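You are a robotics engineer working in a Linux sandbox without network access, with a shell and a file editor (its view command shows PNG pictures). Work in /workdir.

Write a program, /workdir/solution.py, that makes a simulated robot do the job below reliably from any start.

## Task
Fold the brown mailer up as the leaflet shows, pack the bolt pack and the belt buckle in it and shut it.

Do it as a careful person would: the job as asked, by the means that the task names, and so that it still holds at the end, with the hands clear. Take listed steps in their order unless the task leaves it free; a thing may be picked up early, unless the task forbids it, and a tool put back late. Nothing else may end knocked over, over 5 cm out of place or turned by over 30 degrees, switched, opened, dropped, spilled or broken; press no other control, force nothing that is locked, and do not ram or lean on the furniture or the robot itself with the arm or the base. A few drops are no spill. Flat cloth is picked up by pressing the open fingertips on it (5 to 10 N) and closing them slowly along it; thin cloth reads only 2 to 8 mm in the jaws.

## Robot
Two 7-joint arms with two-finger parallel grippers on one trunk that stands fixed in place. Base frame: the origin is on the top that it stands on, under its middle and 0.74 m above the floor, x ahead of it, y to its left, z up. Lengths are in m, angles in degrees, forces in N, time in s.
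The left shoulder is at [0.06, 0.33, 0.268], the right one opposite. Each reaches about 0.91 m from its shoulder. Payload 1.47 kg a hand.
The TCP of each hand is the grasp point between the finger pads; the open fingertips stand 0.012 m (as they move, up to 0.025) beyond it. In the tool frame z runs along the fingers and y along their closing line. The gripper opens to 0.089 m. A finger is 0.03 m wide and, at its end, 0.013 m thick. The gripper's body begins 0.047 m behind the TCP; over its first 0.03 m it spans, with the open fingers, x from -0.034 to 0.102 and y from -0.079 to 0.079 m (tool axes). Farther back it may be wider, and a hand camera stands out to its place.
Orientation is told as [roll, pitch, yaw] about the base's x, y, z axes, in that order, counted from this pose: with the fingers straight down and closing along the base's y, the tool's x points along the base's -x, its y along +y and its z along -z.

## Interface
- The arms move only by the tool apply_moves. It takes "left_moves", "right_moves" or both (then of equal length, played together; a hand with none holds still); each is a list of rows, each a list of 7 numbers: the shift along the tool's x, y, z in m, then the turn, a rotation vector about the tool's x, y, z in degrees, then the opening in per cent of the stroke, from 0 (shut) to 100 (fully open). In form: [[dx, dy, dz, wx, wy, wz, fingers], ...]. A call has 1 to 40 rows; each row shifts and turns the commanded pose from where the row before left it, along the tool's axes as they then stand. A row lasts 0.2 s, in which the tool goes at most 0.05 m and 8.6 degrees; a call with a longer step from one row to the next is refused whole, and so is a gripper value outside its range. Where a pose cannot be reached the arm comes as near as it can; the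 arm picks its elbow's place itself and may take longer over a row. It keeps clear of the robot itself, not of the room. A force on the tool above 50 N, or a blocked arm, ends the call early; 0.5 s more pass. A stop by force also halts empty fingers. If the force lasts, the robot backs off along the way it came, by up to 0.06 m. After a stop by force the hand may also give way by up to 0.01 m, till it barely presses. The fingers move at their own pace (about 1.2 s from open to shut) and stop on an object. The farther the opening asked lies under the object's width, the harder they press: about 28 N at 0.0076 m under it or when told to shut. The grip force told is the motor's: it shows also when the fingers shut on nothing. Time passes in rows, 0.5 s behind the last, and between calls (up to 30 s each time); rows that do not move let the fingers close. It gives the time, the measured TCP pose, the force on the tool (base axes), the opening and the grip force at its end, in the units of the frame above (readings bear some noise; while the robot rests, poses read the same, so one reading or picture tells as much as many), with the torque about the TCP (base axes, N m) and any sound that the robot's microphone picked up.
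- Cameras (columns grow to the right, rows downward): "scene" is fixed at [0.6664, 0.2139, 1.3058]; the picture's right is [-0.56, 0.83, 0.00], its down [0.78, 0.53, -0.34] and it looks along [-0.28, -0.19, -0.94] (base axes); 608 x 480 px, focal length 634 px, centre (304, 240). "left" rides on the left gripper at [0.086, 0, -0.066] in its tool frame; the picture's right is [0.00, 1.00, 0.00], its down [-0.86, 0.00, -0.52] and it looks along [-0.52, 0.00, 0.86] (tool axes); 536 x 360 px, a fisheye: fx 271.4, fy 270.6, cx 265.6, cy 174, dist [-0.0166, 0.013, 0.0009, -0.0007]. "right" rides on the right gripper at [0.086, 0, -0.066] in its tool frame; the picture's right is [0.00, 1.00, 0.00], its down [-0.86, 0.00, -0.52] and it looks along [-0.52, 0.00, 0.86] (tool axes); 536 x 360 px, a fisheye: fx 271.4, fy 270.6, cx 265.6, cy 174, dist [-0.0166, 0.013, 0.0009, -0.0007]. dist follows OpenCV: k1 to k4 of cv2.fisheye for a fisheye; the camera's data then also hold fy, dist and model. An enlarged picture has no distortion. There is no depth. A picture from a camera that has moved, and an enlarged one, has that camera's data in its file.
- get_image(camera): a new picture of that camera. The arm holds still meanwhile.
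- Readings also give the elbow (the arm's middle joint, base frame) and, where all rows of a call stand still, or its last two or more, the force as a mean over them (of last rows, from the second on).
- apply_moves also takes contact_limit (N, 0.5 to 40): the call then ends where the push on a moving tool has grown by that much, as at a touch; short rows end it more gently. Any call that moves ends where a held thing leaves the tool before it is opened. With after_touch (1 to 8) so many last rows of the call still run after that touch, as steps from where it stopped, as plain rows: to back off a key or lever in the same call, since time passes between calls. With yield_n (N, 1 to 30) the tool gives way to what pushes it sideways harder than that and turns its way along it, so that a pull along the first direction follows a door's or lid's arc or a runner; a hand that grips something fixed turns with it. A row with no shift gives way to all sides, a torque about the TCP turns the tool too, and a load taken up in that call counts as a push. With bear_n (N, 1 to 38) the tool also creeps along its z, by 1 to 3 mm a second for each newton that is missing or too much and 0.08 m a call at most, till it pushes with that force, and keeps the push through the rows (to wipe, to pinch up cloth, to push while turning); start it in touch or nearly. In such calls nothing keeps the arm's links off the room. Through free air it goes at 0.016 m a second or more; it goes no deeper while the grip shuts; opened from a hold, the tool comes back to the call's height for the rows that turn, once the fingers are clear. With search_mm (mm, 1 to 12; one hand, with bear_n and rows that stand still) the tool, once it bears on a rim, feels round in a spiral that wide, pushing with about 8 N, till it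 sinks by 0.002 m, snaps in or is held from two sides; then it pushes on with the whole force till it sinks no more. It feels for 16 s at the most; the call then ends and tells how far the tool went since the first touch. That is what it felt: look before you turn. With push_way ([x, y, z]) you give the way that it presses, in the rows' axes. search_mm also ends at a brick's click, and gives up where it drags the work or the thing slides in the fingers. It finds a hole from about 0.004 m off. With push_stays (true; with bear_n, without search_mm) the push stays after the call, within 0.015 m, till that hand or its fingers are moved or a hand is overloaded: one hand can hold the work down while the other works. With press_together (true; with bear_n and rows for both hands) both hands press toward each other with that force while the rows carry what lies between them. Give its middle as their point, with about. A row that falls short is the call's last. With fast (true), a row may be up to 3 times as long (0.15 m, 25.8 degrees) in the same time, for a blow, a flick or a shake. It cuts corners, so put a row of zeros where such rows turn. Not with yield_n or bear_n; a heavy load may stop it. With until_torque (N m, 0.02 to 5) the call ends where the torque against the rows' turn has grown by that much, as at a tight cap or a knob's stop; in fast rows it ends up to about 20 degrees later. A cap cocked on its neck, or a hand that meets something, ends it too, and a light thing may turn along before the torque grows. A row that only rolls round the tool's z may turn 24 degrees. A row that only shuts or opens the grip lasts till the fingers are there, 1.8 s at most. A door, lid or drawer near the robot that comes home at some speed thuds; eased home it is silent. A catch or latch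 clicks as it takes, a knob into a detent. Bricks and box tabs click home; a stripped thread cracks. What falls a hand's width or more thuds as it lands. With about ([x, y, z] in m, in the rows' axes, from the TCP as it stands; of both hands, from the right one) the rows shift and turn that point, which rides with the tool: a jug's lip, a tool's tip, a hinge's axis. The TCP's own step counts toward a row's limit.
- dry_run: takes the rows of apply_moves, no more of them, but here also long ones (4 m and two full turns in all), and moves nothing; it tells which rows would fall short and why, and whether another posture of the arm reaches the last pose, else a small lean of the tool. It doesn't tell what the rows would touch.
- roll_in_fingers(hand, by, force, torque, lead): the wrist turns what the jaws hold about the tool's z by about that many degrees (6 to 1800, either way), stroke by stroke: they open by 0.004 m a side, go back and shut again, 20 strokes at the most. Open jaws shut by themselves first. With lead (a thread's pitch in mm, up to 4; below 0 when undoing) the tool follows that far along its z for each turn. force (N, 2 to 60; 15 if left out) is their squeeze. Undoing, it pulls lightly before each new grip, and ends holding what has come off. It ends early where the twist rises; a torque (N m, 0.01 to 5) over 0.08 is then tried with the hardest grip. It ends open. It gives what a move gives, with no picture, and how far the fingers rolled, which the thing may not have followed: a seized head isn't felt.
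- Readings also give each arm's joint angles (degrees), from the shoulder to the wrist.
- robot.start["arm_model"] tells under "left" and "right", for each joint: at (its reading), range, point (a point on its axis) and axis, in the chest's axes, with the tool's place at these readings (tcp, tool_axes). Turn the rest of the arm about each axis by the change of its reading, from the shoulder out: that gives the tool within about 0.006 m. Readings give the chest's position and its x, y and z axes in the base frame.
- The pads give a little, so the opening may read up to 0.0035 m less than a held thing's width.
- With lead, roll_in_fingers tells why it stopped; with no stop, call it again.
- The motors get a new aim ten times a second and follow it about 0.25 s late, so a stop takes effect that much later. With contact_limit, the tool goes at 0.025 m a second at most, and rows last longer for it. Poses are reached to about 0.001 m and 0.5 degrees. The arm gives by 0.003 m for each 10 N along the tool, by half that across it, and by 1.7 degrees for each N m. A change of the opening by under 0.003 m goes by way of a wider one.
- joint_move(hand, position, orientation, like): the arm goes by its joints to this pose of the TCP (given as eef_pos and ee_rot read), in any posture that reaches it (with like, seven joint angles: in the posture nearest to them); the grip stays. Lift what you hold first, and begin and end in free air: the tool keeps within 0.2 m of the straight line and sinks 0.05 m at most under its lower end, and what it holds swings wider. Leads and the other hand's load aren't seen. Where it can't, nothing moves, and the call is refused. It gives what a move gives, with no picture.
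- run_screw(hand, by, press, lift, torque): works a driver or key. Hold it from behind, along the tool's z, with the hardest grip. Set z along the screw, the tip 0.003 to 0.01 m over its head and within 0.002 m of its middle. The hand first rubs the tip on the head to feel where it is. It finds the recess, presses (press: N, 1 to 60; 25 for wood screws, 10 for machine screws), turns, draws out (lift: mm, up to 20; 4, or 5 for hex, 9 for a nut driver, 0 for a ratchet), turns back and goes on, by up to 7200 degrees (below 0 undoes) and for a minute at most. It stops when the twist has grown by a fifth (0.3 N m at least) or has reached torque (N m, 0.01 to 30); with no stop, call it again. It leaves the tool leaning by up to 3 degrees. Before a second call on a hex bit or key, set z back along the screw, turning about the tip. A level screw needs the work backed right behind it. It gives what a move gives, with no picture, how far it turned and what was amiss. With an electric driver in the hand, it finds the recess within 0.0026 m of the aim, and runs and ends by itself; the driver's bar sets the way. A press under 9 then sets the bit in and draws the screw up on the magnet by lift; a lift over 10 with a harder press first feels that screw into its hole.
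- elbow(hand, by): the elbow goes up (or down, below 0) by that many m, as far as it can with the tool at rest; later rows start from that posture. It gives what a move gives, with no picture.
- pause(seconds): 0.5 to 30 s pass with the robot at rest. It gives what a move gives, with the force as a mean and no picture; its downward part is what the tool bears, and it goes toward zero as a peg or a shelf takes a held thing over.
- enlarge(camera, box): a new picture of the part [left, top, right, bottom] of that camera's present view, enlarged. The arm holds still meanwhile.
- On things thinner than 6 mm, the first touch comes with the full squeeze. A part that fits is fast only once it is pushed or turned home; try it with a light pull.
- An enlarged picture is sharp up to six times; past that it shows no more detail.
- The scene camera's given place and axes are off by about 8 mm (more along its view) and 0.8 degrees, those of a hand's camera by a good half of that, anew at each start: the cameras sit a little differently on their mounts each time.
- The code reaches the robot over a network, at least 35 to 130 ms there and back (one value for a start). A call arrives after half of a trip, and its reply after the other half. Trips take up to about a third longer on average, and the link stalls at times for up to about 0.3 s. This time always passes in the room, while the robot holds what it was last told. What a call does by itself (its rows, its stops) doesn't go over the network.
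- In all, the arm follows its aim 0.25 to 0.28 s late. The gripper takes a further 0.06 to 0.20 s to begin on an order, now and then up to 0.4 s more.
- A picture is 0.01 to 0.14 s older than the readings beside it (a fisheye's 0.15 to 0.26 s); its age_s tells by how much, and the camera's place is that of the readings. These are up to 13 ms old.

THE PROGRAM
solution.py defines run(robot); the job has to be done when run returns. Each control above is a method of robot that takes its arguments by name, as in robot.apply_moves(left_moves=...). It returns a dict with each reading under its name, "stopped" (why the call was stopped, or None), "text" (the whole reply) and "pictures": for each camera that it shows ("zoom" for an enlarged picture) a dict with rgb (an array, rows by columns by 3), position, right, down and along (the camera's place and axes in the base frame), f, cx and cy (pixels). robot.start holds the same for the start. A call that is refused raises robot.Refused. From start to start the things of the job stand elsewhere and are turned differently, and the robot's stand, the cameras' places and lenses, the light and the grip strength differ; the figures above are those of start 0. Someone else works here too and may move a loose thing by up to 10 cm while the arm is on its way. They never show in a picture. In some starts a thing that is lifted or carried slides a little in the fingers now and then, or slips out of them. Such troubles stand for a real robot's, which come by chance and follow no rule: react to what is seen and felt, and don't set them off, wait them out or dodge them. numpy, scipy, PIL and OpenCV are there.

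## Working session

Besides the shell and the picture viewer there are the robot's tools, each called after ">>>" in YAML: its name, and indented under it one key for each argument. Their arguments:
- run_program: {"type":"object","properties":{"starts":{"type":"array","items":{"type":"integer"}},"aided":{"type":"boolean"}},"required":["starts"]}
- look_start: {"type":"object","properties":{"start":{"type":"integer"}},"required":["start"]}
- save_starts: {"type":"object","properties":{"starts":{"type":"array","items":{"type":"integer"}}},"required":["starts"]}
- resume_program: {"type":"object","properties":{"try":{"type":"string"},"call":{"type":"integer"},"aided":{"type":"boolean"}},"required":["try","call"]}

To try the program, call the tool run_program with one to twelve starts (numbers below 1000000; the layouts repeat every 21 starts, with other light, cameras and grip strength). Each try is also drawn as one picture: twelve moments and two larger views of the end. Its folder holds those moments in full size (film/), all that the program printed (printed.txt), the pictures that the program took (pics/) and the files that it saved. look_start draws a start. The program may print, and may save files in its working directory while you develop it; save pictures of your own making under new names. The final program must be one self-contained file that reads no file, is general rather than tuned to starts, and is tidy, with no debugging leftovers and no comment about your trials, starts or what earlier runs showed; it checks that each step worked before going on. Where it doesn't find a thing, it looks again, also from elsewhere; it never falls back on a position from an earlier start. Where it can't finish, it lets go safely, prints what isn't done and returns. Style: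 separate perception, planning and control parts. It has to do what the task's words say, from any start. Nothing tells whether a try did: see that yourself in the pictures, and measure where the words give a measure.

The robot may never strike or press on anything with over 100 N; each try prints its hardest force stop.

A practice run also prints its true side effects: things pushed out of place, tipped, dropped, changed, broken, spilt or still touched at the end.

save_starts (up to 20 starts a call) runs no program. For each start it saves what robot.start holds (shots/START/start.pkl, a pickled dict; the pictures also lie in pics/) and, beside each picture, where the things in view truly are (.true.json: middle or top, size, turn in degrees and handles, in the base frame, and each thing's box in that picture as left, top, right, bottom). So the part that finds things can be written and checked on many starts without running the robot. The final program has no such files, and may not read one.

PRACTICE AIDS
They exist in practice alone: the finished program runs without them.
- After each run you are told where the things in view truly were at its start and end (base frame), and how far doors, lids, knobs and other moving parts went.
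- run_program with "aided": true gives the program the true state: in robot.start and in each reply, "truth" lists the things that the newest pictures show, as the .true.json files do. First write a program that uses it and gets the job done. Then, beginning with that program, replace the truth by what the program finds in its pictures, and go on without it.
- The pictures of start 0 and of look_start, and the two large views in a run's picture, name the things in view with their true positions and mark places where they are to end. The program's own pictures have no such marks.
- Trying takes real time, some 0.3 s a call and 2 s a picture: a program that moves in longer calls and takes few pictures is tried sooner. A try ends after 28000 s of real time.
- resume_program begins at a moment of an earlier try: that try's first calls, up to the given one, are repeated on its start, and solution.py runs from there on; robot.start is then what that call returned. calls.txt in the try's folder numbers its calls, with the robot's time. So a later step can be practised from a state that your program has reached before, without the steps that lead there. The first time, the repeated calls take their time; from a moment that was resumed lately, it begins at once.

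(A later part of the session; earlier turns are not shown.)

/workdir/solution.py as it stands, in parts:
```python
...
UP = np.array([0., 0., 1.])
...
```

```bash
cd /workdir; cat dev/s8.py; echo ------; diff dev/s8.py dev/e9.py; echo -----; cat dev/s1.py
```

```text
def obstacles(room, M, walls=False, lid=None):
    room.work = [(M, ((-.145, -.07, -1), (.145, .07, .07)))] * walls + [(M, ((-.14, .05, -1), (.14, .11, .23)))] * (lid == 'up')
def play(A, parts, width, name, look=False, either=False, arm='right', step=.012):
    flat = sum([w for w in parts if not callable(w)], []); flip = A.prepare(arm, flat, either)[0] is not flat[0]; A.grip(arm, width)
    for w in parts:
        if callable(w): w(); continue
        A.move(arm, [h.flipped() for h in w] if flip else w, step=step, swing=5); trace(name, np.round(A.force(arm), 1), '%.4f' % A.opening(arm), state(A.reply), 'CLICK' if 'click' in A.reply['text'] else '')
        if look and hasattr(A.robot, 'enlarge'): trace('    zoom', state(zoom(A.robot, (.29, -.05, .05), .14)))
    return flip
def dwell(A, T=10):
    def f(): A.reply = A.robot.pause(seconds=T)
    return f
def frame(A, side): return true_frame(A.reply).mirrored(side)
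def slide(M, goal, bulge=(0, 0), by=None):
    by = wrap(goal.yaw - M.yaw) if by is None else by
    return [Frame(M.x + (goal.x - M.x) * f + bulge[0] * sin(180 * f), M.y + (goal.y - M.y) * f + bulge[1] * sin(180 * f), M.yaw + by * f) for f in np.linspace(0, 1, 15)[1:]]
def away(A, arm):
    s = 1 if arm == 'left' else -1
    A.prepare(arm, [Frame(0, 0, 0).hand((.45, s * .36, .25), UP, U, A.aim[arm].width)])
def holder(F, angle, width=0., u=-.05, lean=22):
    tip, along, _ = hinged(-HALF_DEPTH, angle, -1, .028, u)
    return F.hand(tip, along * cos(lean) - U * sin(lean), -U, width)
def take(A, side, frames=(), lid=None, angle=77):
    M = true_frame(A.reply); obstacles(A.room, M, True, lid); P = lambda F, a, w=0.: holder(F.mirrored(side), a, w)
    parts = [[P(M, angle, .04).backed(.07), P(M, angle, .04)], [P(M, angle)], [P(M, 90)] + [P(F, 90) for F in frames]]
    play(A, parts, .04, 'take', arm='left', step=.02)
def lean(A, M, by):
    h = A.aim['left']; p = M.to_base((0, -HALF_DEPTH, CARD / 2)); n = np.cross(M.axes[:, 1], UP)
    A.move('left', [Hand(p + R @ (h.p - p), R @ h.R, 0) for R in (turn(n, a) for a in np.linspace(0, by, 7)[1:])], swing=5)
def lid_pinch(M, wall, lid, width=0.):
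    knee = hinged(HALF_DEPTH, wall, 1, WALL, .108)[0]; along = hinged(0, lid, 1, 0, 0)[1]
    return M.hand(knee + .072 * along, U, along, width)
def back(A, top=154):
    M = frame(A, 1); obstacles(A.room, M, True); P = lambda a, w=0., l=None: lid_pinch(M, a, min(a, 75) if l is None else l, w)
    play(A, [[P(0, .03).backed(.05).shifted((0, 0, .12)), P(0, .03).backed(.05), P(0, .03)], [P(0)], [P(a) for a in range(10, 31, 10)], [P(a) for a in range(40, 71, 10)], lambda: lean(A, M, 10), [P(a) for a in range(80, 101, 10)], [P(110), P(120)], [P(130)], [P(140)], [P(148)], [P(top)], dwell(A),
             [P(a, 0, l) for a, l in ((140, 73), (125, 68), (105, 62), (88, 55))], [P(88, .04, 55)], [P(88, .04, 55).backed(.06)], lambda: lean(A, M, -10)], .03, 'back')
def ear_paddle(M, out, angle, e=.038):
    el = np.interp(angle, (50, 110), (29, 36)) if out > 0 else 36; roll = np.interp(angle, (40, 80), (30, 0)) * (out > 0); az = np.interp(angle, (0, 50, 100), (0, -15, 0)) * (out > 0)
    d, n = np.array([cos(angle), -out * sin(angle), 0]), np.array([sin(angle), out * cos(angle), 0])
    R = Frame(0, 0, 0).hand((0, 0, 0), bearing(az, el), bearing(90, 90 - roll)).R
    reach = CARD / 2 + .015 * abs(n @ R[:, 0]) + .008 * abs(n @ R[:, 1])
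    return M.hand(np.array([.09, out * HALF_DEPTH, .022]) + e * d + reach * n, bearing(az, el), bearing(90, 90 - roll))
def ears(A, side, look=False):
    M = frame(A, side); obstacles(A.room, M, True, 'up'); parts = []
    for out, top in ((-1, 153), (1, 160)):
        E = lambda a: ear_paddle(M, out, a); first = E(0).shifted(M.axes @ (0, out * .022, 0)); last = E(90).shifted(M.axes @ (.075, 0, .01))
        parts += [[first.shifted(M.axes @ (.07, 0, .05))] * (out < 0) + [first.shifted(M.axes @ (.05, 0, 0)), first], [E(a) for a in (0, 20, 40)], [E(a) for a in (60, 80, 100, 120, 135, top)], dwell(A), [E(120), E(90), last]]
    N = lambda u, v, z: M.hand((u, v, z), bearing(0, 22), UP)
    parts += [[N(.175, .02, .05), N(.175, .15, .05), N(.112, .15, .055)], [N(.112, .125, .08), N(.112, .098, .097)], [N(.112, .125, .075), N(.19, .125, .075)]]
    play(A, parts, 0, 'ear', look=look)
def roll(A, side, arm='right', look=False):
    M = frame(A, side); obstacles(A.room, M, True, 'up')
    def H(u, z, pitch=90, w=.034): return M.hand(np.array([u, 0, z]) - w / 2 * bearing(0, pitch + 90), bearing(0, pitch) - np.interp(pitch, (45, 65), (0, .2)) * V, -V, w)
    def S(a, pitch, w=0., r=.112): return H(*(np.array([.0933, CARD / 2]) + r * np.array([cos(a), sin(a)]) + .01 * np.array([sin(a), -cos(a)])), pitch, w)
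    play(A, [[H(.26, .08, 42, 0), H(.25, -.025, 42, 0), H(.207, -.025, 42, 0)], [S(a, 42) for a in range(0, 61, 10)], [S(75, 45, .034, .106), S(90, 55, .034, .102)], [H(.085, .098, 62), H(.07, .085, 65)], [H(.064, .07, 65)], [H(.064, .058, 68)], [H(.063, .045, 76)], [H(.063, .03, 85)], [H(.071, .026, 90, .025)], [H(.078, .022, 90, .018)], [H(.083, .02, 90, .012)], [H(.09, .02, 90, 0)], [H(.09, .017, 90, 0)], [H(.075, .02, 90, .03)], [H(.075, .11, 90, .03)]], 0, 'roll', arm=arm, look=look)
def run(robot, corner=(.36, .54)):
    A = Arms(robot, Room(*corner))
    try:
        take(A, 1, slide(true_frame(A.reply), Frame(.285, -.04, -55), (.05, -.03)), angle=72); back(A); ears(A, 1); roll(A, 1, look=True)
    except Trouble as e: trace(e, state(A.reply), A.force('right'), A.force('left'))
------
60a61,73
> def run(robot, corner=(.36, .54)):
>     A = Arms(robot, Room(*corner)); A.aim['left'].width = 0; A.aim['right'].width = .002; A.move('right', [A.aim['right']]); trace(state(A.reply))
>     M = Frame(.284, -.039, -55)
>     def H(u, z, pitch=90, w=.034): return M.hand(np.array([u, 0, z]) - w / 2 * bearing(0, pitch + 90), bearing(0, pitch) - np.interp(pitch, (45, 65), (0, .2)) * V, -V, w)
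>     def C(z, w): return H(.09 - w / 2, z, 90, w)
>     def go(*L):
>         A.move('right', list(L), step=.004, swing=5); trace(np.round(M.from_base(L[-1].p), 4), np.round(A.force('right'), 1), A.opening('right'), A.reply['right_grasp_force'], state(A.reply), [l for l in A.reply['text'].split('\n') if 'click' in l or 'sound' in l])
>     try:
>         for z in (.024, .02, .016, .012): go(C(z, .002))
>         go(C(.02, .002)); go(C(.02, .03)); go(C(.085, .03)); go(C(.085, .0)); go(C(.07, 0).shifted(M.axes @ (-.004, 0, 0)))
>         for z in (.067, .064, .061, .058): go(C(z, 0).shifted(M.axes @ (-.004, 0, 0)))
>         go(C(.085, 0)); trace(A.reply['text'])
>     except Trouble as e: trace(e, state(A.reply))
-----
def obstacles(room, M, walls=False, lid=False):
    room.work = [(M, ((-.145, -.11, -1), (.145, .11, .07)))] * walls + [(M, ((-.14, .04, -1), (.14, .15, .23)))] * lid
def drag(A, arm, M, dx):
    w = [M.hand((0, -.02, z), UP, V, STROKE) for z in (.12, .008)]
    w = A.prepare(arm, w + [w[1].shifted((dx, 0, 0))])
    A.move(arm, w[:2]); A.move(arm, [w[1].shifted((0, 0, -.012))], contact_limit=2.)
    h = A.aim[arm].shifted((0, 0, -.0015)); A.move(arm, [h]); trace('press', h.p, A.force(arm))
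    A.move(arm, [h.shifted((dx, 0, 0))], step=.008); trace('drag', dx, A.force(arm), state(A.reply))
    A.move(arm, [A.aim[arm].shifted((0, 0, .1))])
def front(A):
    M = true_frame(A.reply); arm = 'right' if M.yaw < 100 else 'left'; u = .06 if M.yaw < 90 else -.06
    for k in range(4):
        M = true_frame(A.reply); dx = A.room.front + .018 - M.to_base((u, -HALF_DEPTH - .036, 0))[0]
        if dx < .004: break
        drag(A, arm, M, dx)
    sk = (35 if arm == 'left' else -35) - (M.yaw - 90)
    P = lambda a, w=0.: pinch(M, -1, a, .036, u, sk, w)
    w = [P(0, .03).backed(.06).shifted((0, 0, .1)), P(0, .03).backed(.06), P(0, .03), P(0)] + [P(a) for a in range(10, 131, 10)] + [P(a) for a in range(120, 79, -10)]
    w += [P(80, .03), P(80, .03).backed(.09)]
    w = A.prepare(arm, w); A.move(arm, w[:2]); A.move(arm, w[2:3], step=.015); trace('at', state(A.reply), A.force(arm)); A.grip(arm, 0); trace('grip', A.opening(arm), A.force(arm), state(A.reply))
    for a, b in ((4, 7), (7, 13), (13, 17), (17, 22)):
        A.move(arm, w[a:b], swing=5.1); trace('fold', A.opening(arm), A.force(arm), state(A.reply))
    A.grip(arm, .03); A.move(arm, w[-1:]); trace('free', state(A.reply))
    return arm
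def park(A, arm):
    s = 1 if arm == 'left' else -1
    A.prepare(arm, [Frame(0, 0, 0).hand((.45, s * .36, .25), UP, U, A.aim[arm].width)])
def slide(M, goal, bulge):
    return [Frame(M.x + (goal.x - M.x) * f + bulge[0] * sin(180 * f), M.y + (goal.y - M.y) * f + bulge[1] * sin(180 * f), M.yaw + wrap(goal.yaw - M.yaw) * f) for f in np.linspace(0, 1, 15)[1:]]
def take(A, side, frames=(), lid=False):
    arm = 'left' if side > 0 else 'right'; M = true_frame(A.reply); obstacles(A.room, M, True, lid)
    def P(F, a, w=0.):
        tip, along, n = hinged(-HALF_DEPTH, a, -1, .024, -.05); return F.mirrored(side).hand(tip, along, -U, w)
    w = [P(M, 75, .05).backed(.09), P(M, 75, .05), P(M, 75), P(M, 90)] + [P(F, 90) for F in frames]
    w = A.prepare(arm, w + [w[-1].backed(.09)], False); A.grip(arm, .05); A.move(arm, w[:2], step=.02); A.grip(arm, 0); trace('grip', A.opening(arm), A.force(arm), state(A.reply))
    A.move(arm, w[3:-1], step=.02, swing=5); trace('carried', A.force(arm), state(A.reply))
def leave(A, side):
    arm = 'left' if side > 0 else 'right'; M = true_frame(A.reply).mirrored(side); p = M.to_base((0, -HALF_DEPTH, CARD / 2)); h = A.aim[arm]
    R = turn(true_frame(A.reply).axes[:, 0], 17); h = Hand(p + R @ (h.p - p), R @ h.R, 0)
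    A.move(arm, [h], swing=5); A.grip(arm, .04); A.move(arm, [h.opened(.04).backed(.07)]); trace('left', state(A.reply))
def back(A, side=1):
    M = true_frame(A.reply).mirrored(side); obstacles(A.room, M, True); arm = 'right' if side > 0 else 'left'; oth = OTHER[arm]
    leave(A, side)
    w = [M.hand((.01, -.01, .003 + z), bearing(-90, 70), V, 0) for z in (.12, .004)]
    pin = A.prepare(oth, w, False); A.grip(oth, 0); A.move(oth, pin); A.pin(oth, 15); trace('pin', A.force(oth))
    P = lambda a, w=0.: pinch(M, 1, a, .13, .108, 90, w)
    w = [P(0, .03).backed(.05).shifted((0, 0, .12)), P(0, .03).backed(.05), P(0, .03), P(0)] + [P(a + 6 * (a == 130)) for a in range(10, 131, 10)] + [P(a) for a in (120, 110, 100, 85, 73)]
    w += [P(73, .04), P(73, .04).backed(.06)]
    w = A.prepare(arm, w, False); A.grip(arm, .03)
    A.move(arm, w[:2]); A.move(arm, w[2:3], step=.015); trace('at', state(A.reply), A.force(arm)); A.grip(arm, 0); trace('grip', A.opening(arm), A.force(arm), state(A.reply))
    for a, b in ((4, 5), (5, 7), (7, 12), (12, 14), (14, 17), (17, 22)):
        A.move(arm, w[a:b], swing=5.1); trace('fold', A.opening(arm), A.force(arm), A.force(oth), state(A.reply))
        if b == 12:
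            A.unpin(oth); A.move(oth, [pin[1].backed(.1), pin[1].backed(.1).shifted(M.axes @ (-.22, 0, .03))])
    A.grip(arm, .04); A.move(arm, w[-1:]); trace('free', state(A.reply))
def ears(A, side=1):
    M = true_frame(A.reply).mirrored(side); obstacles(A.room, M, True, True); arm = 'right' if side > 0 else 'left'
    H = lambda u, v, z=.028: M.hand((u, v, z), bearing(0, 30), UP, 0)
    parts = [[H(.17, -.09), H(.125, -.09)], [H(.127, -.06)], [H(.122, -.037), H(.11, -.026)], [H(.09, -.019)], [H(.074, -.023)], [H(.1, -.02), H(.17, -.02)],
             [H(.19, .12), H(.125, .12)], [H(.125, .065)], [H(.122, .048), H(.11, .036)], [H(.092, .031)], [H(.074, .036)], [H(.1, .03), H(.18, .03)],
             [H(.18, .15, .13), H(.11, .15, .13), H(.11, .065, .13)], [H(.11, .12, .13), H(.2, .12, .13)]]
    A.prepare(arm, [H(.2, -.09, .1)] + sum(parts, []), False); A.grip(arm, 0)
    for w in parts:
        A.move(arm, w, step=.012); trace('ear', np.round(A.force(arm), 1), state(A.reply))
def run(robot, corner=(.36, .54)):
    A = Arms(robot, Room(*corner))
    park(A, 'left'); arm = front(A); park(A, 'right')
    take(A, 1, slide(true_frame(A.reply), Frame(A.room.front - .08, -.02, -55), (.05, -.03)))
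    back(A); take(A, 1, [Frame(A.room.front - .08, -.02, -55)], True); ears(A); zoom(robot, (.28, -.02, .05), .15)
```

```bash
cd /workdir; cat dev/fake.py dev/off.py dev/t8.py dev/t10.py; cat dev/mont.py; ls runs | tail -8; ls runs/036_start14; tail -30 runs/036_start14/calls.txt; cat runs/036_start14/log.txt
```

```text
# own rough MuJoCo model of card + floating grippers, with the robot's API (kinematic arms)
import mujoco
from PIL import Image,ImageDraw
EAR=[(.09,.0595),(.138,.0595),(.142,.0635),(.142,.1012),(.1175,.115),(.09,.117)]
WING=[(.0827,.1225),(.0905,.124),(.103,.1305),(.117,.1425),(.1355,.168),(.1355,.2025),(.0827,.222)]
def rect(a,b,c,d): return [(a,c),(b,c),(b,d),(a,d)]
PAN=[('floor',None,rect(-.0933,.0933,-.0565,.0565),None,None,0),
 ('front wall','floor',rect(-.09,.09,-.1192,-.0565),(0,-.0565),(-1,0),.18),
 ('back wall','floor',rect(-.09,.09,.0565,.1194),(0,.0565),(1,0),.18),
 ('lid','back wall',rect(-.0827,.0827,.1194,.229),(0,.1194),(1,0),.165),
 ('tuck flap','lid',[(-.077,.229),(.077,.229),(.077,.265),(.071,.279),(.057,.2845),(-.057,.2845),(-.071,.279),(-.077,.265)],(0,.229),(1,0),.154)]
for s,n in((1,'right'),(-1,'left')):
    m=lambda P,t=1:[(s*a,t*b) for a,b in P]
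    PAN+=[(n+' front ear','front wall',m(EAR,-1),(s*.09,0),(0,-s),.057),(n+' back ear','back wall',m(EAR),(s*.09,0),(0,-s),.057),
     (n+' outer wall','floor',m([(.0933,-.0555),(.099,-.0577),(.1562,-.0577),(.1562,.0577),(.099,.0577),(.0933,.0555)]),(s*.0933,0),(0,-s),.113),
     (n+' wall top',n+' outer wall',m(rect(.1562,.163,-.053,.053)),(s*.1562,0),(0,-s),.106),
     (n+' inner wall',n+' wall top',m([(.163,-.053),(.2235,-.0505),(.2235,.0505),(.163,.053)]),(s*.163,0),(0,-s),.106),
     (n+' lid wing','lid',m(WING),(s*.0827,0),(0,-s),.1)]
FING=[(0,0),(.008,0),(.013,-.012),(.018,-.04),(.033,-.058),(.028,-.067),(.004,-.052),(0,-.04)]
class Refused(Exception): pass
class Fake:
    Refused=Refused
    def __init__(s,st,pose=None,ang=None,physics=True,mu=.6,joints=None):
        r=start(st); s.C=CORNER[st%21]; m=truth(r,'brown mailer'); pose=pose or (*m['centre'][:2],m['yaw']); s.physics=physics; s.things=[t for t in r['truth'] if t['name'] in('bolt pack','belt buckle')]
        s.q={h:np.array((joints or {}).get(h,r[h+'_joint angles']),float) for h in OTHER}; s.cmd={h:tuple(x[0] for x in tool_pose(h,s.q[h])) for h in OTHER}; s.g={h:.089 for h in OTHER}; s.t=0; s.room=Room(*s.C); s.seen={}; s.mingap=1
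        A='';vs=lambda V:' '.join('%.5f'%x for v in V for x in v)
        def body(name):
            nonlocal A
            n,par,P,piv,ax,L=next(p for p in PAN if p[0]==name); A+=f'<mesh name="{n}" vertex="{vs([(a,b,z) for a,b in P for z in(-.0015,.0015)])}"/>'
            j='<freejoint/>' if par is None else f'<joint name="{n}" pos="{piv[0]} {piv[1]} 0" axis="{ax[0]} {ax[1]} 0" range="-100 175" armature="3e-5" damping="{.02*L}" frictionloss="{.05*L}"/>'
            at=f'pos="{pose[0]} {pose[1]} .0015" euler="0 0 {pose[2]}"' if par is None else ''
            return f'<body name="{n}" {at}>{j}<geom name="{n}" type="mesh" mesh="{n}" density="170" friction="{mu}"/>'+''.join(body(p[0]) for p in PAN if p[1]==n)+'</body>'
        card=body('floor'); G='';E='';ACT=''
        for k in(1,-1): A+=f'<mesh name="f{k}" vertex="{vs([(x,k*y,z) for y,z in FING for x in(-.015,.015)])}"/>'
        for h in OTHER:
            p,R=s.cmd[h]; at=f'pos="{vs([p])}" quat="{vs([Rotation.from_matrix(R).as_quat(scalar_first=True)])}"'; c='contype="2" conaffinity="1" '
            G+=f'<body name="m{h}" mocap="true" {at}/><body name="{h}" {at} gravcomp="1"><freejoint/><inertial pos="0 0 0" mass="1" diaginertia=".01 .01 .01"/>'
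            for n,pos,size in(('palm','0 0 -.062','.03 .036 .015'),('body','0 0 -.12','.037 .05 .05'),('knuckle','0 0 -.062','.012 .079 .015'),('cam','.086 0 -.068','.016 .016 .016'),('box','-.06 0 -.1','.023 .022 .022'),('wrist','0 0 -.22','.038 .038 .05')):
                G+=f'<geom name="{h[0]}.{n}" type="box" pos="{pos}" size="{size}" {c} friction="{mu}"/>'
            for k in(1,-1):
                G+=f'<body gravcomp="1"><inertial pos="0 0 0" mass=".05" diaginertia="1e-4 1e-4 1e-4"/><joint name="{h}y{k}" type="slide" axis="0 {k} 0" damping="40" armature=".3"/><joint name="{h}z{k}" type="slide" axis="0 0 1" damping="150" armature=".5"/><geom name="{h[0]}.f{k:+d}" type="mesh" mesh="f{k}" {c} friction="{mu+.2}"/><geom name="{h[0]}.pad{k:+d}" type="box" pos="0 {k*.0018} -.019" size=".015 .002 .019" {c} friction="1.3" condim="4"/></body>'
                ACT+=f'<position name="{h}y{k}" joint="{h}y{k}" kp="7400" forcerange="-28 28"/><position name="{h}z{k}" joint="{h}z{k}" kp="60000"/>'
            G+='</body>'; E+=f'<joint joint1="{h}y1" joint2="{h}y-1" solref=".003 1"/>'
        s.m=mujoco.MjModel.from_xml_string(f'<mujoco><option timestep=".001" integrator="implicitfast" cone="elliptic" impratio="10"><flag multiccd="enable"/></option><default><geom solref=".003 1" solimp=".98 .999 .001"/></default><asset>{A}</asset><worldbody><geom name="table" type="box" pos="{s.C[0]-.5} {s.C[1]-1} -.02" size=".5 1 .02" friction="{mu}"/>{card}{G}</worldbody><equality>{E}</equality><actuator>{ACT}</actuator></mujoco>')
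        s.d=mujoco.MjData(s.m); s.J=[s.m.joint(p[0]).id for p in PAN[1:]]; s.qa=s.m.jnt_qposadr[s.J]; s.L=np.array([p[5] for p in PAN[1:]]); s.mx=np.full(len(s.J),6.); s.th0=np.zeros(len(s.J)); s.lock=set()
        for k,mxv in (ang or {}).items():
            i=[SHORT(p[0]) for p in PAN[1:]].index(k); s.mx[i]=mxv; s.th0[i]=.6*mxv-2; s.d.qpos[s.qa[i]]=np.radians(s.th0[i]+2)
            if mxv==90 and k[1:] in('ow','wt','iw'): s.lock.add(k[0]); s.d.qpos[s.qa[i]]=np.pi/2
            if mxv==91: s.d.qpos[s.qa[i]]=np.pi/2; s.mx[i]=150; s.th0[i]=88
        s.aim={h:s.cmd[h] for h in OTHER}; s.w={h:.089 for h in OTHER}; s.F={h:np.zeros(3) for h in OTHER}; s.film=[]; s.quiet=False
        for h in OTHER:
            for k in(1,-1): s.d.joint(f'{h}y{k}').qpos=.0445; s.d.joint(f'{h}z{k}').qpos=.012
        s.ids={h:(s.m.body(h).id,s.m.joint(s.m.body(h).jntadr[0]).qposadr[0],s.m.body(h).dofadr[0],[s.m.actuator(f'{h}{a}{k}').id for a in'yz' for k in(1,-1)],s.m.joint(f'{h}y1').qposadr[0]) for h in OTHER}
        mujoco.mj_forward(s.m,s.d); s.run(.5); s.start=s.reply(None)
    def run(s,T):
        s.t+=T
        if not s.physics:
            for h in OTHER: s.aim[h]=s.cmd[h]; s.w[h]=s.g[h]; s.teleport(h)
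            return
        d=s.d;m=s.m
        for _ in range(int(round(T/.004))):
            th=np.degrees(d.qpos[s.qa]); s.mx=np.maximum(s.mx,th); span=np.maximum(.55*s.mx,6)
            s.th0=np.clip(s.th0,th-span,th+27.5); s.th0+=np.maximum(.6*th-2-s.th0,0)*.004/3; k=s.L*1.05/np.radians(span); rest=s.th0.copy()
            for n in('l','r'):
                I=[i for i,p in enumerate(PAN[1:]) if SHORT(p[0]) in(n+'ow',n+'wt',n+'iw')]
                e=d.body(('left' if n=='l' else 'right')+' inner wall'); f=d.body('floor'); P=f.xmat.reshape(3,3).T@(e.xpos+e.xmat.reshape(3,3)@[.2235*(1 if n=='r' else -1),0,0]-f.xpos)
                if abs(abs(P[0])-.0863)<.002 and P[2]<.006 and th[I].sum()>250: s.lock.add(n)
                if n in s.lock: k[I]=3; rest[I]=90
            m.jnt_stiffness[s.J]=k; m.qpos_spring[s.qa]=np.radians(rest)
            for h in OTHER:
                b,qa,da,act,fy=s.ids[h]; p,R=s.aim[h]; P,Q=s.cmd[h]
                if s.aim[h] is not s.cmd[h]: s.aim[h]=(p+(P-p)*.04,R@Rotation.from_rotvec(Rotation.from_matrix(R.T@Q).as_rotvec()*.04).as_matrix())
                p,R=s.aim[h]; Rn=d.xmat[b].reshape(3,3); e=Rn.T@R
                F=5000*(p-d.qpos[qa:qa+3]); d.qfrc_applied[da:da+3]=F-140*d.qvel[da:da+3]; s.F[h]=.9*s.F[h]-.1*d.qfrc_applied[da:da+3]
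                d.qfrc_applied[da+3:da+6]=34*.5*np.array([e[2,1]-e[1,2],e[0,2]-e[2,0],e[1,0]-e[0,1]])-1.1*d.qvel[da+3:da+6]
                g=s.g[h] if s.g[h]>0 else -.006; s.w[h]+=np.clip(g-s.w[h],-.0003,.0003); d.ctrl[act[:2]]=s.w[h]/2; d.ctrl[act[2:]]=finger_reach(max(0,2*d.qpos[fy]))
            mujoco.mj_step(m,d,4)
        f=np.zeros(6)
        for i in range(d.ncon):
            a,b=(m.geom(g).name for g in d.contact[i].geom)
            if ('.' in a)!=('.' in b):
                mujoco.mj_contactForce(m,d,i,f); a,b=(a,b) if '.' in a else (b,a); k=a+':'+SHORT(b); s.seen[k]=max(s.seen.get(k,0),f[0])
    def teleport(s,h):
        b,qa,da,act,fy=s.ids[h]; s.aim[h]=s.cmd[h]; s.d.qpos[qa:qa+3]=s.cmd[h][0]; s.d.qpos[qa+3:qa+7]=Rotation.from_matrix(s.cmd[h][1]).as_quat(scalar_first=True); mujoco.mj_kinematics(s.m,s.d)
    def pose(s,h): b=s.d.body(h); return b.xpos.copy(),b.xmat.reshape(3,3).copy()
    def reply(s,stopped):
        r={'t':s.t,'stopped':stopped,'text':'','pictures':{}}
        for h in OTHER:
            p,R=s.pose(h); r.update({h+'_eef_pos':p,h+'_ee_rot':Rotation.from_matrix(R@FINGERS_DOWN).as_euler('xyz',degrees=True),h+'_ft_force':s.F[h].copy(),h+'_gripper_width':2*s.d.qpos[s.ids[h][4]] if s.physics else s.g[h],h+'_joint angles':s.q[h]})
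        f=s.d.body('floor'); R=f.xmat.reshape(3,3)
        r['truth']=s.things+[{'name':'brown mailer','centre':[round(float(x),3) for x in f.xpos],'yaw':np.degrees(np.arctan2(R[1,0],R[0,0])),'tilt':int(np.degrees(np.arccos(min(1,R[2,2]))))}]+[{'name':'brown mailer '+p[0],'now':np.degrees(s.d.qpos[a])} for p,a in zip(PAN[1:],s.qa)]
        if not s.quiet and s.t>.6 and s.physics: print(state(r),'|',' '.join('%s=%.0f'%kv for kv in s.seen.items() if kv[1]>.3),'LOCK'+''.join(s.lock) if s.lock else '')
        s.seen={}; return r
    def apply_moves(s,left_moves=None,right_moves=None,contact_limit=None,bear_n=None,push_stays=False,**kw):
        W={h:m for h,m in(('left',left_moves),('right',right_moves)) if m}; stopped=None; F0={h:s.F[h].copy() for h in W}
        def bear():
            for _ in range(200):
                e={h:bear_n+s.F[h]@s.cmd[h][1][:,2] for h in W}
                for h in W: p,R=s.cmd[h]; s.cmd[h]=(p+R[:,2]*np.clip(e[h]*.002,-.016,.016)*.04,R)
                s.run(.04)
                if max(map(abs,e.values()))<1: break
        if bear_n and s.physics: bear()
        for i in range(len(next(iter(W.values())))):
            a={h:s.cmd[h] for h in W}
            for h in W:
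                row=np.array(W[h][i]); assert np.linalg.norm(row[:3])<=.05 and np.linalg.norm(row[3:6])<=8.6
                s.g[h]=row[6]*.00089
            n=10 if not contact_limit else max(10,int(max(np.linalg.norm(W[h][i][:3]) for h in W)/.0005))
            for j in range(1,n+1) if s.physics else [n]:
                for h in W: row=np.array(W[h][i]); p,R=a[h]; s.cmd[h]=(p+R@row[:3]*j/n,R@Rotation.from_rotvec(np.radians(row[3:6])*j/n).as_matrix())
                s.run(.02 if s.physics else .2)
                if contact_limit and any(np.linalg.norm(s.F[h]-F0[h])>contact_limit for h in W): stopped='changed by as much'
                if any(np.linalg.norm(s.F[h])>50 for h in W): stopped='force'
                if stopped: break
            if all(not any(W[h][i][:6]) for h in W):
                for _ in range(18):
                    if any(abs(s.w[h]-(s.g[h] or -.006))>1e-4 for h in W) and s.physics: s.run(.1)
            for h in W:
                q,ok=solve(h,Hand(*s.cmd[h],0),s.q[h],10); s.q[h]=q[0]; g=s.room.gap(h,q,s.q[OTHER[h]],True)[0]; s.mingap=min(s.mingap,g)
                if not ok[0] or g<.003: print('  !! kin',h,ok,'%.3f'%g,np.round(q[0]))
            if stopped:
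                for h in W: s.cmd[h]=s.pose(h)
                break
        s.run(.5); s.snap(); return s.reply(stopped)
    def joint_move(s,hand,position,orientation,like):
        s.cmd[hand]=(np.array(position),Rotation.from_euler('xyz',orientation,degrees=True).as_matrix()@FINGERS_DOWN); s.t+=np.abs(like-s.q[hand]).max()/50; s.q[hand]=np.array(like); s.teleport(hand); s.run(.1); q=s.quiet; s.quiet=True; r=s.reply(None); s.quiet=q; return r
    def pause(s,seconds):
        s.run(min(seconds,1)); s.t+=max(0,seconds-1); th=np.degrees(s.d.qpos[s.qa]); s.th0+=np.maximum(.6*th-2-s.th0,0)*(1-np.exp(-max(0,seconds-1)/3)); s.run(.2); return s.reply(None)
    def snap(s): s.film.append((s.d.geom_xpos.copy(),s.d.geom_xmat.copy()))
    def draw(s,idx,az=-30,el=30,centre=None,scale=1300,cols=4,size=(320,300)):
        from scipy.spatial import ConvexHull
        m=s.m; w=bearing(az,el); rt=unit(np.cross(UP,w)); up=np.cross(w,rt); rows=-(-len(idx)//cols); out=Image.new('RGB',(size[0]*cols,size[1]*rows))
        for n,k in enumerate(idx):
            X,Rm=s.film[k]; c=np.array(centre if centre is not None else X[1]+[0,0,.05]); zb=np.full(size[::-1],-9.); im=np.full((size[1],size[0],3),230,np.uint8); gy,gx=np.mgrid[:size[1],:size[0]]
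                if m.geom_type[g]==7: i=m.geom_dataid[g]; V=m.mesh_vert[m.mesh_vertadr[i]:][:m.mesh_vertnum[i]].astype(float)
                else: V=np.array([(a,b,e) for a in(-1,1) for b in(-1,1) for e in(-1,1)])*m.geom_size[g]
                V=V@Rm[g].reshape(3,3).T+X[g]-c; H=ConvexHull(V); nm=m.geom(g).name; col=np.array((110,150,200) if g==0 else (200,90,90) if nm[:2]=='l.' else (90,170,90) if nm[:2]=='r.' else (230,175,110) if 'ear' not in nm and 'wing' not in nm and 'inner' not in nm else (240,215,130))
                for T,e in zip(H.simplices,H.equations):
                    if e[:3]@w<1e-3: continue
                    P=np.c_[size[0]/2+scale*V[T]@rt,size[1]/2-scale*V[T]@up]; mk=np.zeros(size[::-1],np.uint8); cv2.fillConvexPoly(mk,np.round(P*16).astype(np.int32),1,shift=4); yy,xx=np.nonzero(mk)
                    z=-(e[3]+(xx-size[0]/2)/scale*(e[:3]@rt)-(yy-size[1]/2)/scale*(e[:3]@up))/(e[:3]@w); z=np.minimum(z,(V[T]@w).max()); ok=z>zb[yy,xx]; zb[yy[ok],xx[ok]]=z[ok]; im[yy[ok],xx[ok]]=col*(.7+.3*e[:3]@unit([.5,-.3,1]))
            I=Image.fromarray(im); ImageDraw.Draw(I).text((3,3),str(k),fill=(0,0,0)); out.paste(I,(n%cols*size[0],n//cols*size[1]))
        out.save('/workdir/pics/a.png')
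# offline helpers
import sys,pickle,json,glob,os
os.chdir('/tmp')
for f in sorted(glob.glob('/workdir/src/[a-f]_*.py'))+['/workdir/dev/dbg.py']: exec(compile(open(f).read(),f,'exec'))
trace=print
CORNER={0:(.36,.49),1:(.31,.39),3:(.31,.39),6:(.31,.39),5:(.36,.39),10:(.36,.39),**{k:(.36,.44) for k in(2,4,7,8,18)},**{k:(.36,.49) for k in(13,15,16)},**{k:(.36,.54) for k in(9,11,12,14,17,19,20)}}
def start(s):
    r=pickle.load(open(f'/workdir/shots/{s}/start.pkl','rb')); T={}
    for f in glob.glob(f'/workdir/shots/{s}/pics/*.true.json')+glob.glob(f'/workdir/shots/{(s+21)%42}/pics/*.true.json'):
        for t in json.load(open(f))['things']: T.setdefault(t['name'],t)
    r['truth']=list(T.values()); return r
def why(room,arm,path,now,other):
    b=best_postures(room,arm,[path],now,other)
    if not b:
        seeds=np.random.default_rng(0).uniform(JOINT_LOW,JOINT_HIGH,(100,7))
        print('unreachable at',[i for i,h in enumerate(path) if not solve(arm,h,seeds,40)[1].any()],'of',len(path)); return
    for c,p,q,_ in b[:2]:
        T=follow(arm,q,p)[0][:,0]; C=spheres(arm,T); out={}
        for i,box in enumerate(room.fixed): out['fix%d'%i]=np.where(LINK>=2,box_gap(C,*box)-RADIUS,1)
        near=(LINK>=3)&(LINK<7); out['table']=np.where(near,box_gap(C,*room.table)-RADIUS,1)
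        out['handtable']=np.where((LINK==7)&~FINGER,box_gap(C,(-1,-2,-.04),(room.front,room.end,-.008))-RADIUS,1)
        for i,(f,box) in enumerate(room.work): out['work%d'%i]=np.where(near,box_gap(f.from_base(C),*box)-RADIUS,1)
        d=lambda a,ra,b,rb:(np.linalg.norm(a[:,:,None]-b[:,None],axis=-1)-ra[:,None]-rb).min(2)
        out['self']=np.where(LINK>=5,d(C,RADIUS,C[:,LINK<=2],RADIUS[LINK<=2]),1); m=(LINK==3)|(LINK==4); out['self2']=np.where(LINK==7,d(C,RADIUS,C[:,m],RADIUS[m]),1)
        if other is not None: out['other']=np.where(LINK>=2,d(C,RADIUS,spheres(OTHER[arm],other),RADIUS),1)
        print('  why %.3f'%c,np.round(T[0]),np.round(T[-1]),'J6min %.0f J4 %.0f-%.0f lim %.0f'%(np.abs(T[:,5]).min(),T[:,3].min(),T[:,3].max(),np.minimum(T-JOINT_LOW,JOINT_HIGH-T).min()),' '.join('%s=%.3f@%d/%d:s%d'%(k,v.min(),v.min(1).argmin(),len(T),v.min(0).argmin()-len(LINK_SPHERES)) for k,v in out.items() if v.min()<.025))
_prep=Arms.prepare
def prep(s,arm,path,*a,**k):
    try: return _prep(s,arm,path,*a,**k)
    except Trouble: why(s.room,arm,path,s.joints(arm),s.joints(OTHER[arm])); raise
Arms.prepare=prep
exec(open('/workdir/dev/off.py').read()); exec(open('/workdir/dev/fake.py').read()); exec(open('/workdir/dev/s8.py').read())
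trace=lambda *a:print(*a) if a[0] in('prepare','clamp') or isinstance(a[0],Trouble) else None
k=sys.argv[1]; J={'left':[-81,-41,60,126,35,80,145],'right':[-40,-20,31,126,11,71,-14]}; P=(.285,-.04,-55)
pose,ang={'back':(P,{'fw':130}),'ears':(P,{'fw':130,'bw':146}),'roll':(P,{'fw':130,'bw':146,'rfe':148,'rbe':148})}[k]
F=Fake(14,pose=pose,ang=ang,mu=.7,joints=J); A=Arms(F,Room(.36,.54))
try:
    take(A,1,lid=None if k=='back' else 'up')
    if k=='back': back(A)
    if k=='ears': ears(A,1)
    if k=='roll': roll(A,1)
except Trouble as e: print(e)
n=len(F.film); F.draw(list(range(max(0,n-12),n)),scale=1200,az=pose[2]-60,el=30,centre=(pose[0],pose[1],.06))
exec(open('/workdir/dev/off.py').read()); exec(open('/workdir/dev/fake.py').read()); exec(open('/workdir/dev/s8.py').read())
trace=lambda *a:print(*a) if a[0] in('prepare','clamp') or isinstance(a[0],Trouble) else None
J={'left':[-81,-41,60,126,35,80,145],'right':[-40,-20,31,126,11,71,-14]}
F=Fake(14,pose=(.264,.062,71),ang={'fw':110},mu=.7,joints=J); run(F)
import sys,glob
from PIL import Image,ImageDraw
def mont(fs,out,cols=3,scale=1.0):
    ims=[Image.open(f).convert('RGB') for f in fs]
    w=int(max(i.size[0] for i in ims)*scale); h=int(max(i.size[1] for i in ims)*scale)
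    W=Image.new('RGB',(w*min(cols,len(ims)),h*((len(ims)+cols-1)//cols)))
    for k,(im,f) in enumerate(zip(ims,fs)):
        im=im.resize((int(im.size[0]*scale),int(im.size[1]*scale)),Image.LANCZOS)
        ImageDraw.Draw(im).text((3,3),f.split('/')[-1][:-4],fill=(255,255,0))
        W.paste(im,(w*(k%cols),h*(k//cols)))
    W.save(out)
if __name__=='__main__':
    cols=int(sys.argv[1]); sc=float(sys.argv[2]); mont(sys.argv[3:],'/workdir/pics/a.png',cols,sc)
029_start14
030_start14
031_start14
032_start14
033_start14
034_start14
035_start14
036_start14
calls.txt
film
film.png
log.txt
printed.txt
solution.py
101 205.7 s apply_moves
102 206.7 s apply_moves
103 208.3 s apply_moves
104 209.1 s apply_moves
105 210.4 s apply_moves
106 212.1 s apply_moves
107 213.3 s apply_moves
108 214.3 s apply_moves
109 215.3 s apply_moves
110 216.1 s apply_moves
111 216.9 s apply_moves
112 217.6 s apply_moves
113 218.4 s apply_moves
114 219.2 s apply_moves
115 220.4 s apply_moves
116 221.2 s apply_moves
117 222.7 s apply_moves
118 223.5 s apply_moves
119 224.2 s apply_moves
120 225.0 s apply_moves
121 226.0 s apply_moves
122 228.1 s apply_moves
123 232.0 s apply_moves
124 233.4 s apply_moves
125 234.8 s apply_moves
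126 235.8 s apply_moves
127 236.6 s apply_moves
128 237.4 s apply_moves
129 238.2 s apply_moves
130 240.2 s apply_moves
t221 M[0.284, -0.04, 0.002] y-55 t0 bw=83 fw=90 lbe=-12 rbe=89 rfe=90 riw=98 rlw=1 row=90 rwt=74
[ 0.09   -0.0048  0.0479] [-1.1  0.6 17.1] 0.0098 20.4 t223 M[0.284, -0.04, 0.002] y-55 t0 bw=83 fw=90 lbe=-12 rbe=90 rfe=90 riw=109 rlw=1 row=90 rwt=71 []
[ 0.09   -0.0048  0.0439] [-5.8 -1.8 25.9] 0.0098 20.7 t224 M[0.284, -0.04, 0.002] y-55 t0 bw=83 fw=90 lbe=-12 rbe=90 rfe=90 riw=99 rlw=1 row=90 rwt=81 ['heard: click, click']
[ 0.09   -0.0048  0.0399] [-4.5 -1.3 27.4] 0.0098 20.9 t224 M[0.284, -0.04, 0.002] y-55 t0 bw=83 fw=90 lbe=-12 rbe=90 rfe=90 riw=99 rlw=1 row=90 rwt=82 []
[ 0.09   -0.0048  0.0359] [-5.4 -0.7 27.8] 0.0098 20.4 t225 M[0.284, -0.04, 0.002] y-55 t0 bw=83 fw=90 lbe=-12 rbe=90 rfe=90 riw=98 rlw=1 row=90 rwt=82 []
[ 0.09   -0.0048  0.0439] [4.3 2.1 0.9] 0.0098 20.4 t226 M[0.282, -0.043, 0.003] y-56 t1 bw=83 fw=90 lbe=-12 rbe=90 rfe=90 riw=98 rlw=1 row=90 rwt=82 []
[ 0.09   -0.0048  0.0442] [-0.1  0.  -0.6] 0.0296 0.2 t228 M[0.285, -0.039, 0.002] y-55 t0 bw=83 fw=90 lbe=-12 rbe=90 rfe=90 riw=98 rlw=1 row=90 rwt=81 []
[ 0.09   -0.0048  0.1092] [-0.2 -0.2 -0.2] 0.0296 0.0 t232 M[0.285, -0.039, 0.002] y-55 t0 bw=83 fw=90 lbe=-12 rbe=90 rfe=90 riw=98 rlw=1 row=90 rwt=81 []
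[ 0.09   -0.0047  0.1087] [-0.1  0.1  0.1] 0.0002 23.8 t233 M[0.285, -0.039, 0.002] y-55 t0 bw=83 fw=90 lbe=-12 rbe=90 rfe=90 riw=98 rlw=1 row=90 rwt=81 []
[ 0.086  -0.0047  0.0937] [-2.3  0.1  6.6] 0.0002 22.7 t235 M[0.285, -0.039, 0.002] y-55 t0 bw=83 fw=90 lbe=-12 rbe=90 rfe=90 riw=98 rlw=1 row=90 rwt=81 []
[ 0.086  -0.0047  0.0907] [-5.3 -1.6 11.2] 0.0002 22.8 t236 M[0.285, -0.039, 0.002] y-55 t0 bw=83 fw=90 lbe=-12 rbe=90 rfe=90 riw=98 rlw=1 row=90 rwt=81 []
[ 0.086  -0.0047  0.0877] [-7.  -0.9 18.4] 0.0002 22.9 t237 M[0.286, -0.039, 0.002] y-55 t0 bw=83 fw=90 lbe=-12 rbe=90 rfe=90 riw=98 rlw=1 row=90 rwt=82 []
[ 0.086  -0.0047  0.0847] [-11.1  -1.8  23.8] 0.0002 22.7 t237 M[0.286, -0.039, 0.002] y-55 t0 bw=83 fw=90 lbe=-12 rbe=90 rfe=90 riw=96 rlw=1 row=90 rwt=84 []
[ 0.086  -0.0047  0.0817] [-14.5  -3.   32.8] 0.0002 22.5 t238 M[0.286, -0.039, 0.002] y-55 t0 bw=84 fw=90 lbe=-12 rbe=90 rfe=90 riw=93 rlw=1 row=90 rwt=88 []
[ 0.09   -0.0047  0.1087] [ 0.1 -0.2  0.2] 0.0002 22.5 t240 M[0.285, -0.039, 0.002] y-55 t0 bw=84 fw=90 lbe=-12 rbe=90 rfe=90 riw=91 rlw=1 row=90 rwt=88 []
t: 240.2
left_eef_pos: [0.205, -0.0241, 0.0526]
left_ee_rot: [0.4, -22.1, -55.2]
left_ft_force: [0.1, -0.4, 0.6]
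left_wrist_torque: [-0.01, -0.01, -0.02]
left_gripper_width: 0.0027
left_grasp_force: 25.0
left_joint angles: [-29.4, 38.6, 88.6, 154.3, -94.5, 37.2, -97.9]
left_elbow: [0.2456, 0.3736, 0.4956]
right_eef_pos: [0.3313, -0.116, 0.1066]
right_ee_rot: [-0.6, -11.2, 35.7]
right_ft_force: [0.1, -0.2, 0.2]
right_wrist_torque: [0.0, 0.03, -0.01]
right_gripper_width: 0.0002
right_grasp_force: 22.5
right_joint angles: [-15.8, -32.8, 60.9, 158.6, 47.7, 36.5, 149.3]
right_elbow: [-0.0586, -0.2495, 0.5283]
right joints allow a turn about the tool's z of: [40.0, -360.0]
chest position: [-0.0002, -0.0001, 0.268]
chest axes: [[1.0, 0.0, 0.0], [0.0, 1.0, 0.0], [0.0, 0.0, 1.0]]
```

View /workdir/start0/pics/000_scene.png

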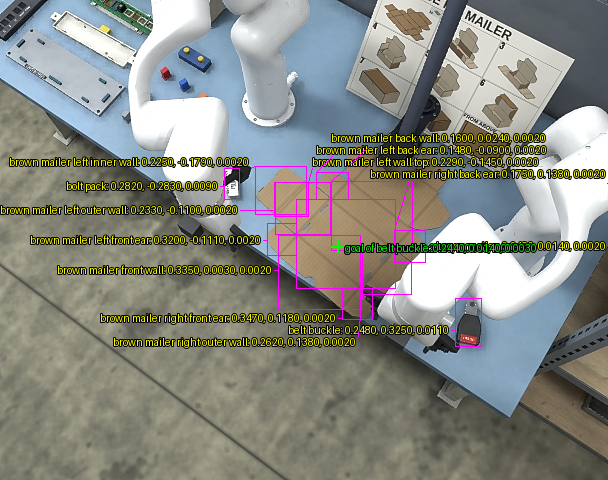

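```bash
cd /workdir
ls runs/036_start14/film; cat runs/035_start14/log.txt | cut -c1-200; tail -22 runs/035_start14/solution.py
```

```text
00_207s.png
01_207s.png
02_218s.png
03_218s.png
04_218s.png
05_218s.png
06_232s.png
07_232s.png
08_232s.png
09_232s.png
10_240s.png
11_240s.png
t209 M[0.285, -0.039, 0.002] y-55 t0 bw=83 fw=90 lbe=-12 rbe=89 rfe=92 riw=45 rlw=1 row=88 rwt=85
[ 0.0815 -0.0048  0.0641] [ 0.1 -0.5  1.8] 0.031 1.5 t210 M[0.285, -0.039, 0.002] y-55 t0 bw=83 fw=89 lbe=-12 rbe=90 rfe=92 riw=55 rlw=1 row=89 rwt=88 []
[ 0.0875 -0.0049  0.0645] [0.6 0.2 0.3] 0.0205 3.4 t212 M[0.285, -0.039, 0.002] y-55 t0 bw=84 fw=90 lbe=-12 rbe=90 rfe=92 riw=70 rlw=1 row=89 rwt=89 []
[ 0.09   -0.0049  0.0643] [-0.5 -0.3  3.1] 0.0163 20.5 t213 M[0.285, -0.039, 0.002] y-55 t0 bw=84 fw=90 lbe=-12 rbe=89 rfe=89 riw=80 rlw=1 row=89 rwt=86 []
[ 0.09   -0.0048  0.0601] [-5.3 -1.  16.2] 0.0163 20.5 t214 M[0.286, -0.039, 0.002] y-55 t0 bw=84 fw=90 lbe=-12 rbe=89 rfe=89 riw=81 rlw=1 row=89 rwt=85 []
[ 0.09   -0.0048  0.0559] [-11.3  -6.2  31.4] 0.0163 20.9 t215 M[0.286, -0.039, 0.002] y-55 t0 bw=84 fw=89 lbe=-12 rbe=89 rfe=89 riw=81 rlw=1 row=89 rwt=85 []
[ 0.09   -0.0048  0.0529] [-13.6  -3.6  35.2] 0.0166 21.6 t216 M[0.286, -0.039, 0.002] y-55 t0 bw=84 fw=89 lbe=-12 rbe=89 rfe=89 riw=81 rlw=1 row=89 rwt=85 []
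[ 0.09   -0.0048  0.0499] [-11.8  -3.7  37. ] 0.0173 23.1 t217 M[0.286, -0.039, 0.002] y-55 t0 bw=84 fw=89 lbe=-12 rbe=89 rfe=89 riw=81 rlw=1 row=89 rwt=85 []
[ 0.09   -0.0048  0.0469] [-11.1  -4.6  38.8] 0.0179 24.4 t218 M[0.286, -0.039, 0.002] y-55 t0 bw=84 fw=89 lbe=-12 rbe=89 rfe=89 riw=82 rlw=1 row=89 rwt=85 []
[ 0.09   -0.0048  0.0439] [-10.2  -4.2  40.9] 0.0186 25.3 t218 M[0.286, -0.039, 0.002] y-55 t0 bw=84 fw=89 lbe=-12 rbe=89 rfe=89 riw=82 rlw=1 row=89 rwt=84 []
[ 0.09   -0.0048  0.0409] [-9.5 -3.6 43.2] 0.0195 26.8 t219 M[0.287, -0.039, 0.002] y-55 t0 bw=84 fw=89 lbe=-12 rbe=89 rfe=90 riw=83 rlw=1 row=89 rwt=84 []
[ 0.09   -0.0048  0.0519] [ 2.1 -0.6  1.9] 0.0098 19.9 t221 M[0.283, -0.04, 0.002] y-56 t0 bw=83 fw=90 lbe=-12 rbe=90 rfe=90 riw=110 rlw=1 row=90 rwt=71 []
[ 0.09   -0.0048  0.0542] [-0.5 -1.1 -0.5] 0.0301 0.0 t222 M[0.285, -0.039, 0.002] y-55 t0 bw=83 fw=90 lbe=-12 rbe=90 rfe=90 riw=105 rlw=1 row=90 rwt=74 []
[ 0.09   -0.0048  0.1242] [-0.5 -0.3  0.6] 0.0301 0.1 t227 M[0.285, -0.039, 0.002] y-55 t0 bw=83 fw=90 lbe=-12 rbe=90 rfe=90 riw=104 rlw=1 row=90 rwt=75 []
    M = frame(A, side); obstacles(A.room, M, True, 'up')
    def H(u, z, pitch=90, w=.034): return M.hand(np.array([u, 0, z]) - w / 2 * bearing(0, pitch + 90), bearing(0, pitch) - np.interp(pitch, (45, 65), (0, .2)) * V, -V, w)
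    def S(a, pitch, w=0., r=.112): return H(*(np.array([.0933, CARD / 2]) + r * np.array([cos(a), sin(a)]) + .01 * np.array([sin(a), -cos(a)])), pitch, w)
    play(A, [[H(.26, .08, 42, 0), H(.25, -.025, 42, 0), H(.207, -.025, 42, 0)], [S(a, 42) for a in range(0, 61, 10)], [S(75, 45, .034, .106), S(90, 55, .034, .102)], [H(.085, .098, 62), H(.07, .085, 65)], [H(.064, .07, 65)], [H(.064, .058, 68)], [H(.063, .045, 76)], [H(.063, .03, 85)], [H(.071, .026, 90, .025)], [H(.078, .022, 90, .018)], [H(.083, .02, 90, .012)], [H(.09, .02, 90, 0)], [H(.09, .017, 90, 0)], [H(.075, .02, 90, .03)], [H(.075, .11, 90, .03)]], 0, 'roll', arm=arm, look=look)
def run(robot, corner=(.36, .54)):
    A = Arms(robot, Room(*corner))
    try:
        take(A, 1, slide(true_frame(A.reply), Frame(.285, -.04, -55), (.05, -.03)), angle=72); back(A); ears(A, 1); roll(A, 1, look=True)
    except Trouble as e: trace(e, state(A.reply), A.force('right'), A.force('left'))
def run(robot, corner=(.36, .54)):
    A = Arms(robot, Room(*corner)); A.aim['left'].width = 0; A.aim['right'].width = .034; A.move('right', [A.aim['right']]); trace(state(A.reply))
    M = Frame(.284, -.039, -55)
    def H(u, z, pitch=90, w=.034): return M.hand(np.array([u, 0, z]) - w / 2 * bearing(0, pitch + 90), bearing(0, pitch) - np.interp(pitch, (45, 65), (0, .2)) * V, -V, w)
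    def C(z, w): return H(.09 - w / 2, z, 90, w)
    def go(*L):
        A.move('right', list(L), step=.004, swing=5); trace(np.round(M.from_base(L[-1].p), 4), np.round(A.force('right'), 1), A.opening('right'), A.reply['right_grasp_force'], state(A.reply), [l for l in A.reply['text'].split('\n') if 'click' in l or 'sound' in l])
    try:
        go(H(.066, .04, 90, .031)); go(H(.078, .04, 90, .019)); go(C(.04, .0085))
        go(C(.036, .005)); go(C(.032, .002))
        for z in (.029, .026, .023, .02, .017): go(C(z, .002))
        go(C(.028, .002)); go(C(.03, .03)); go(C(.1, .03))
    except Trouble as e: trace(e, state(A.reply))
```

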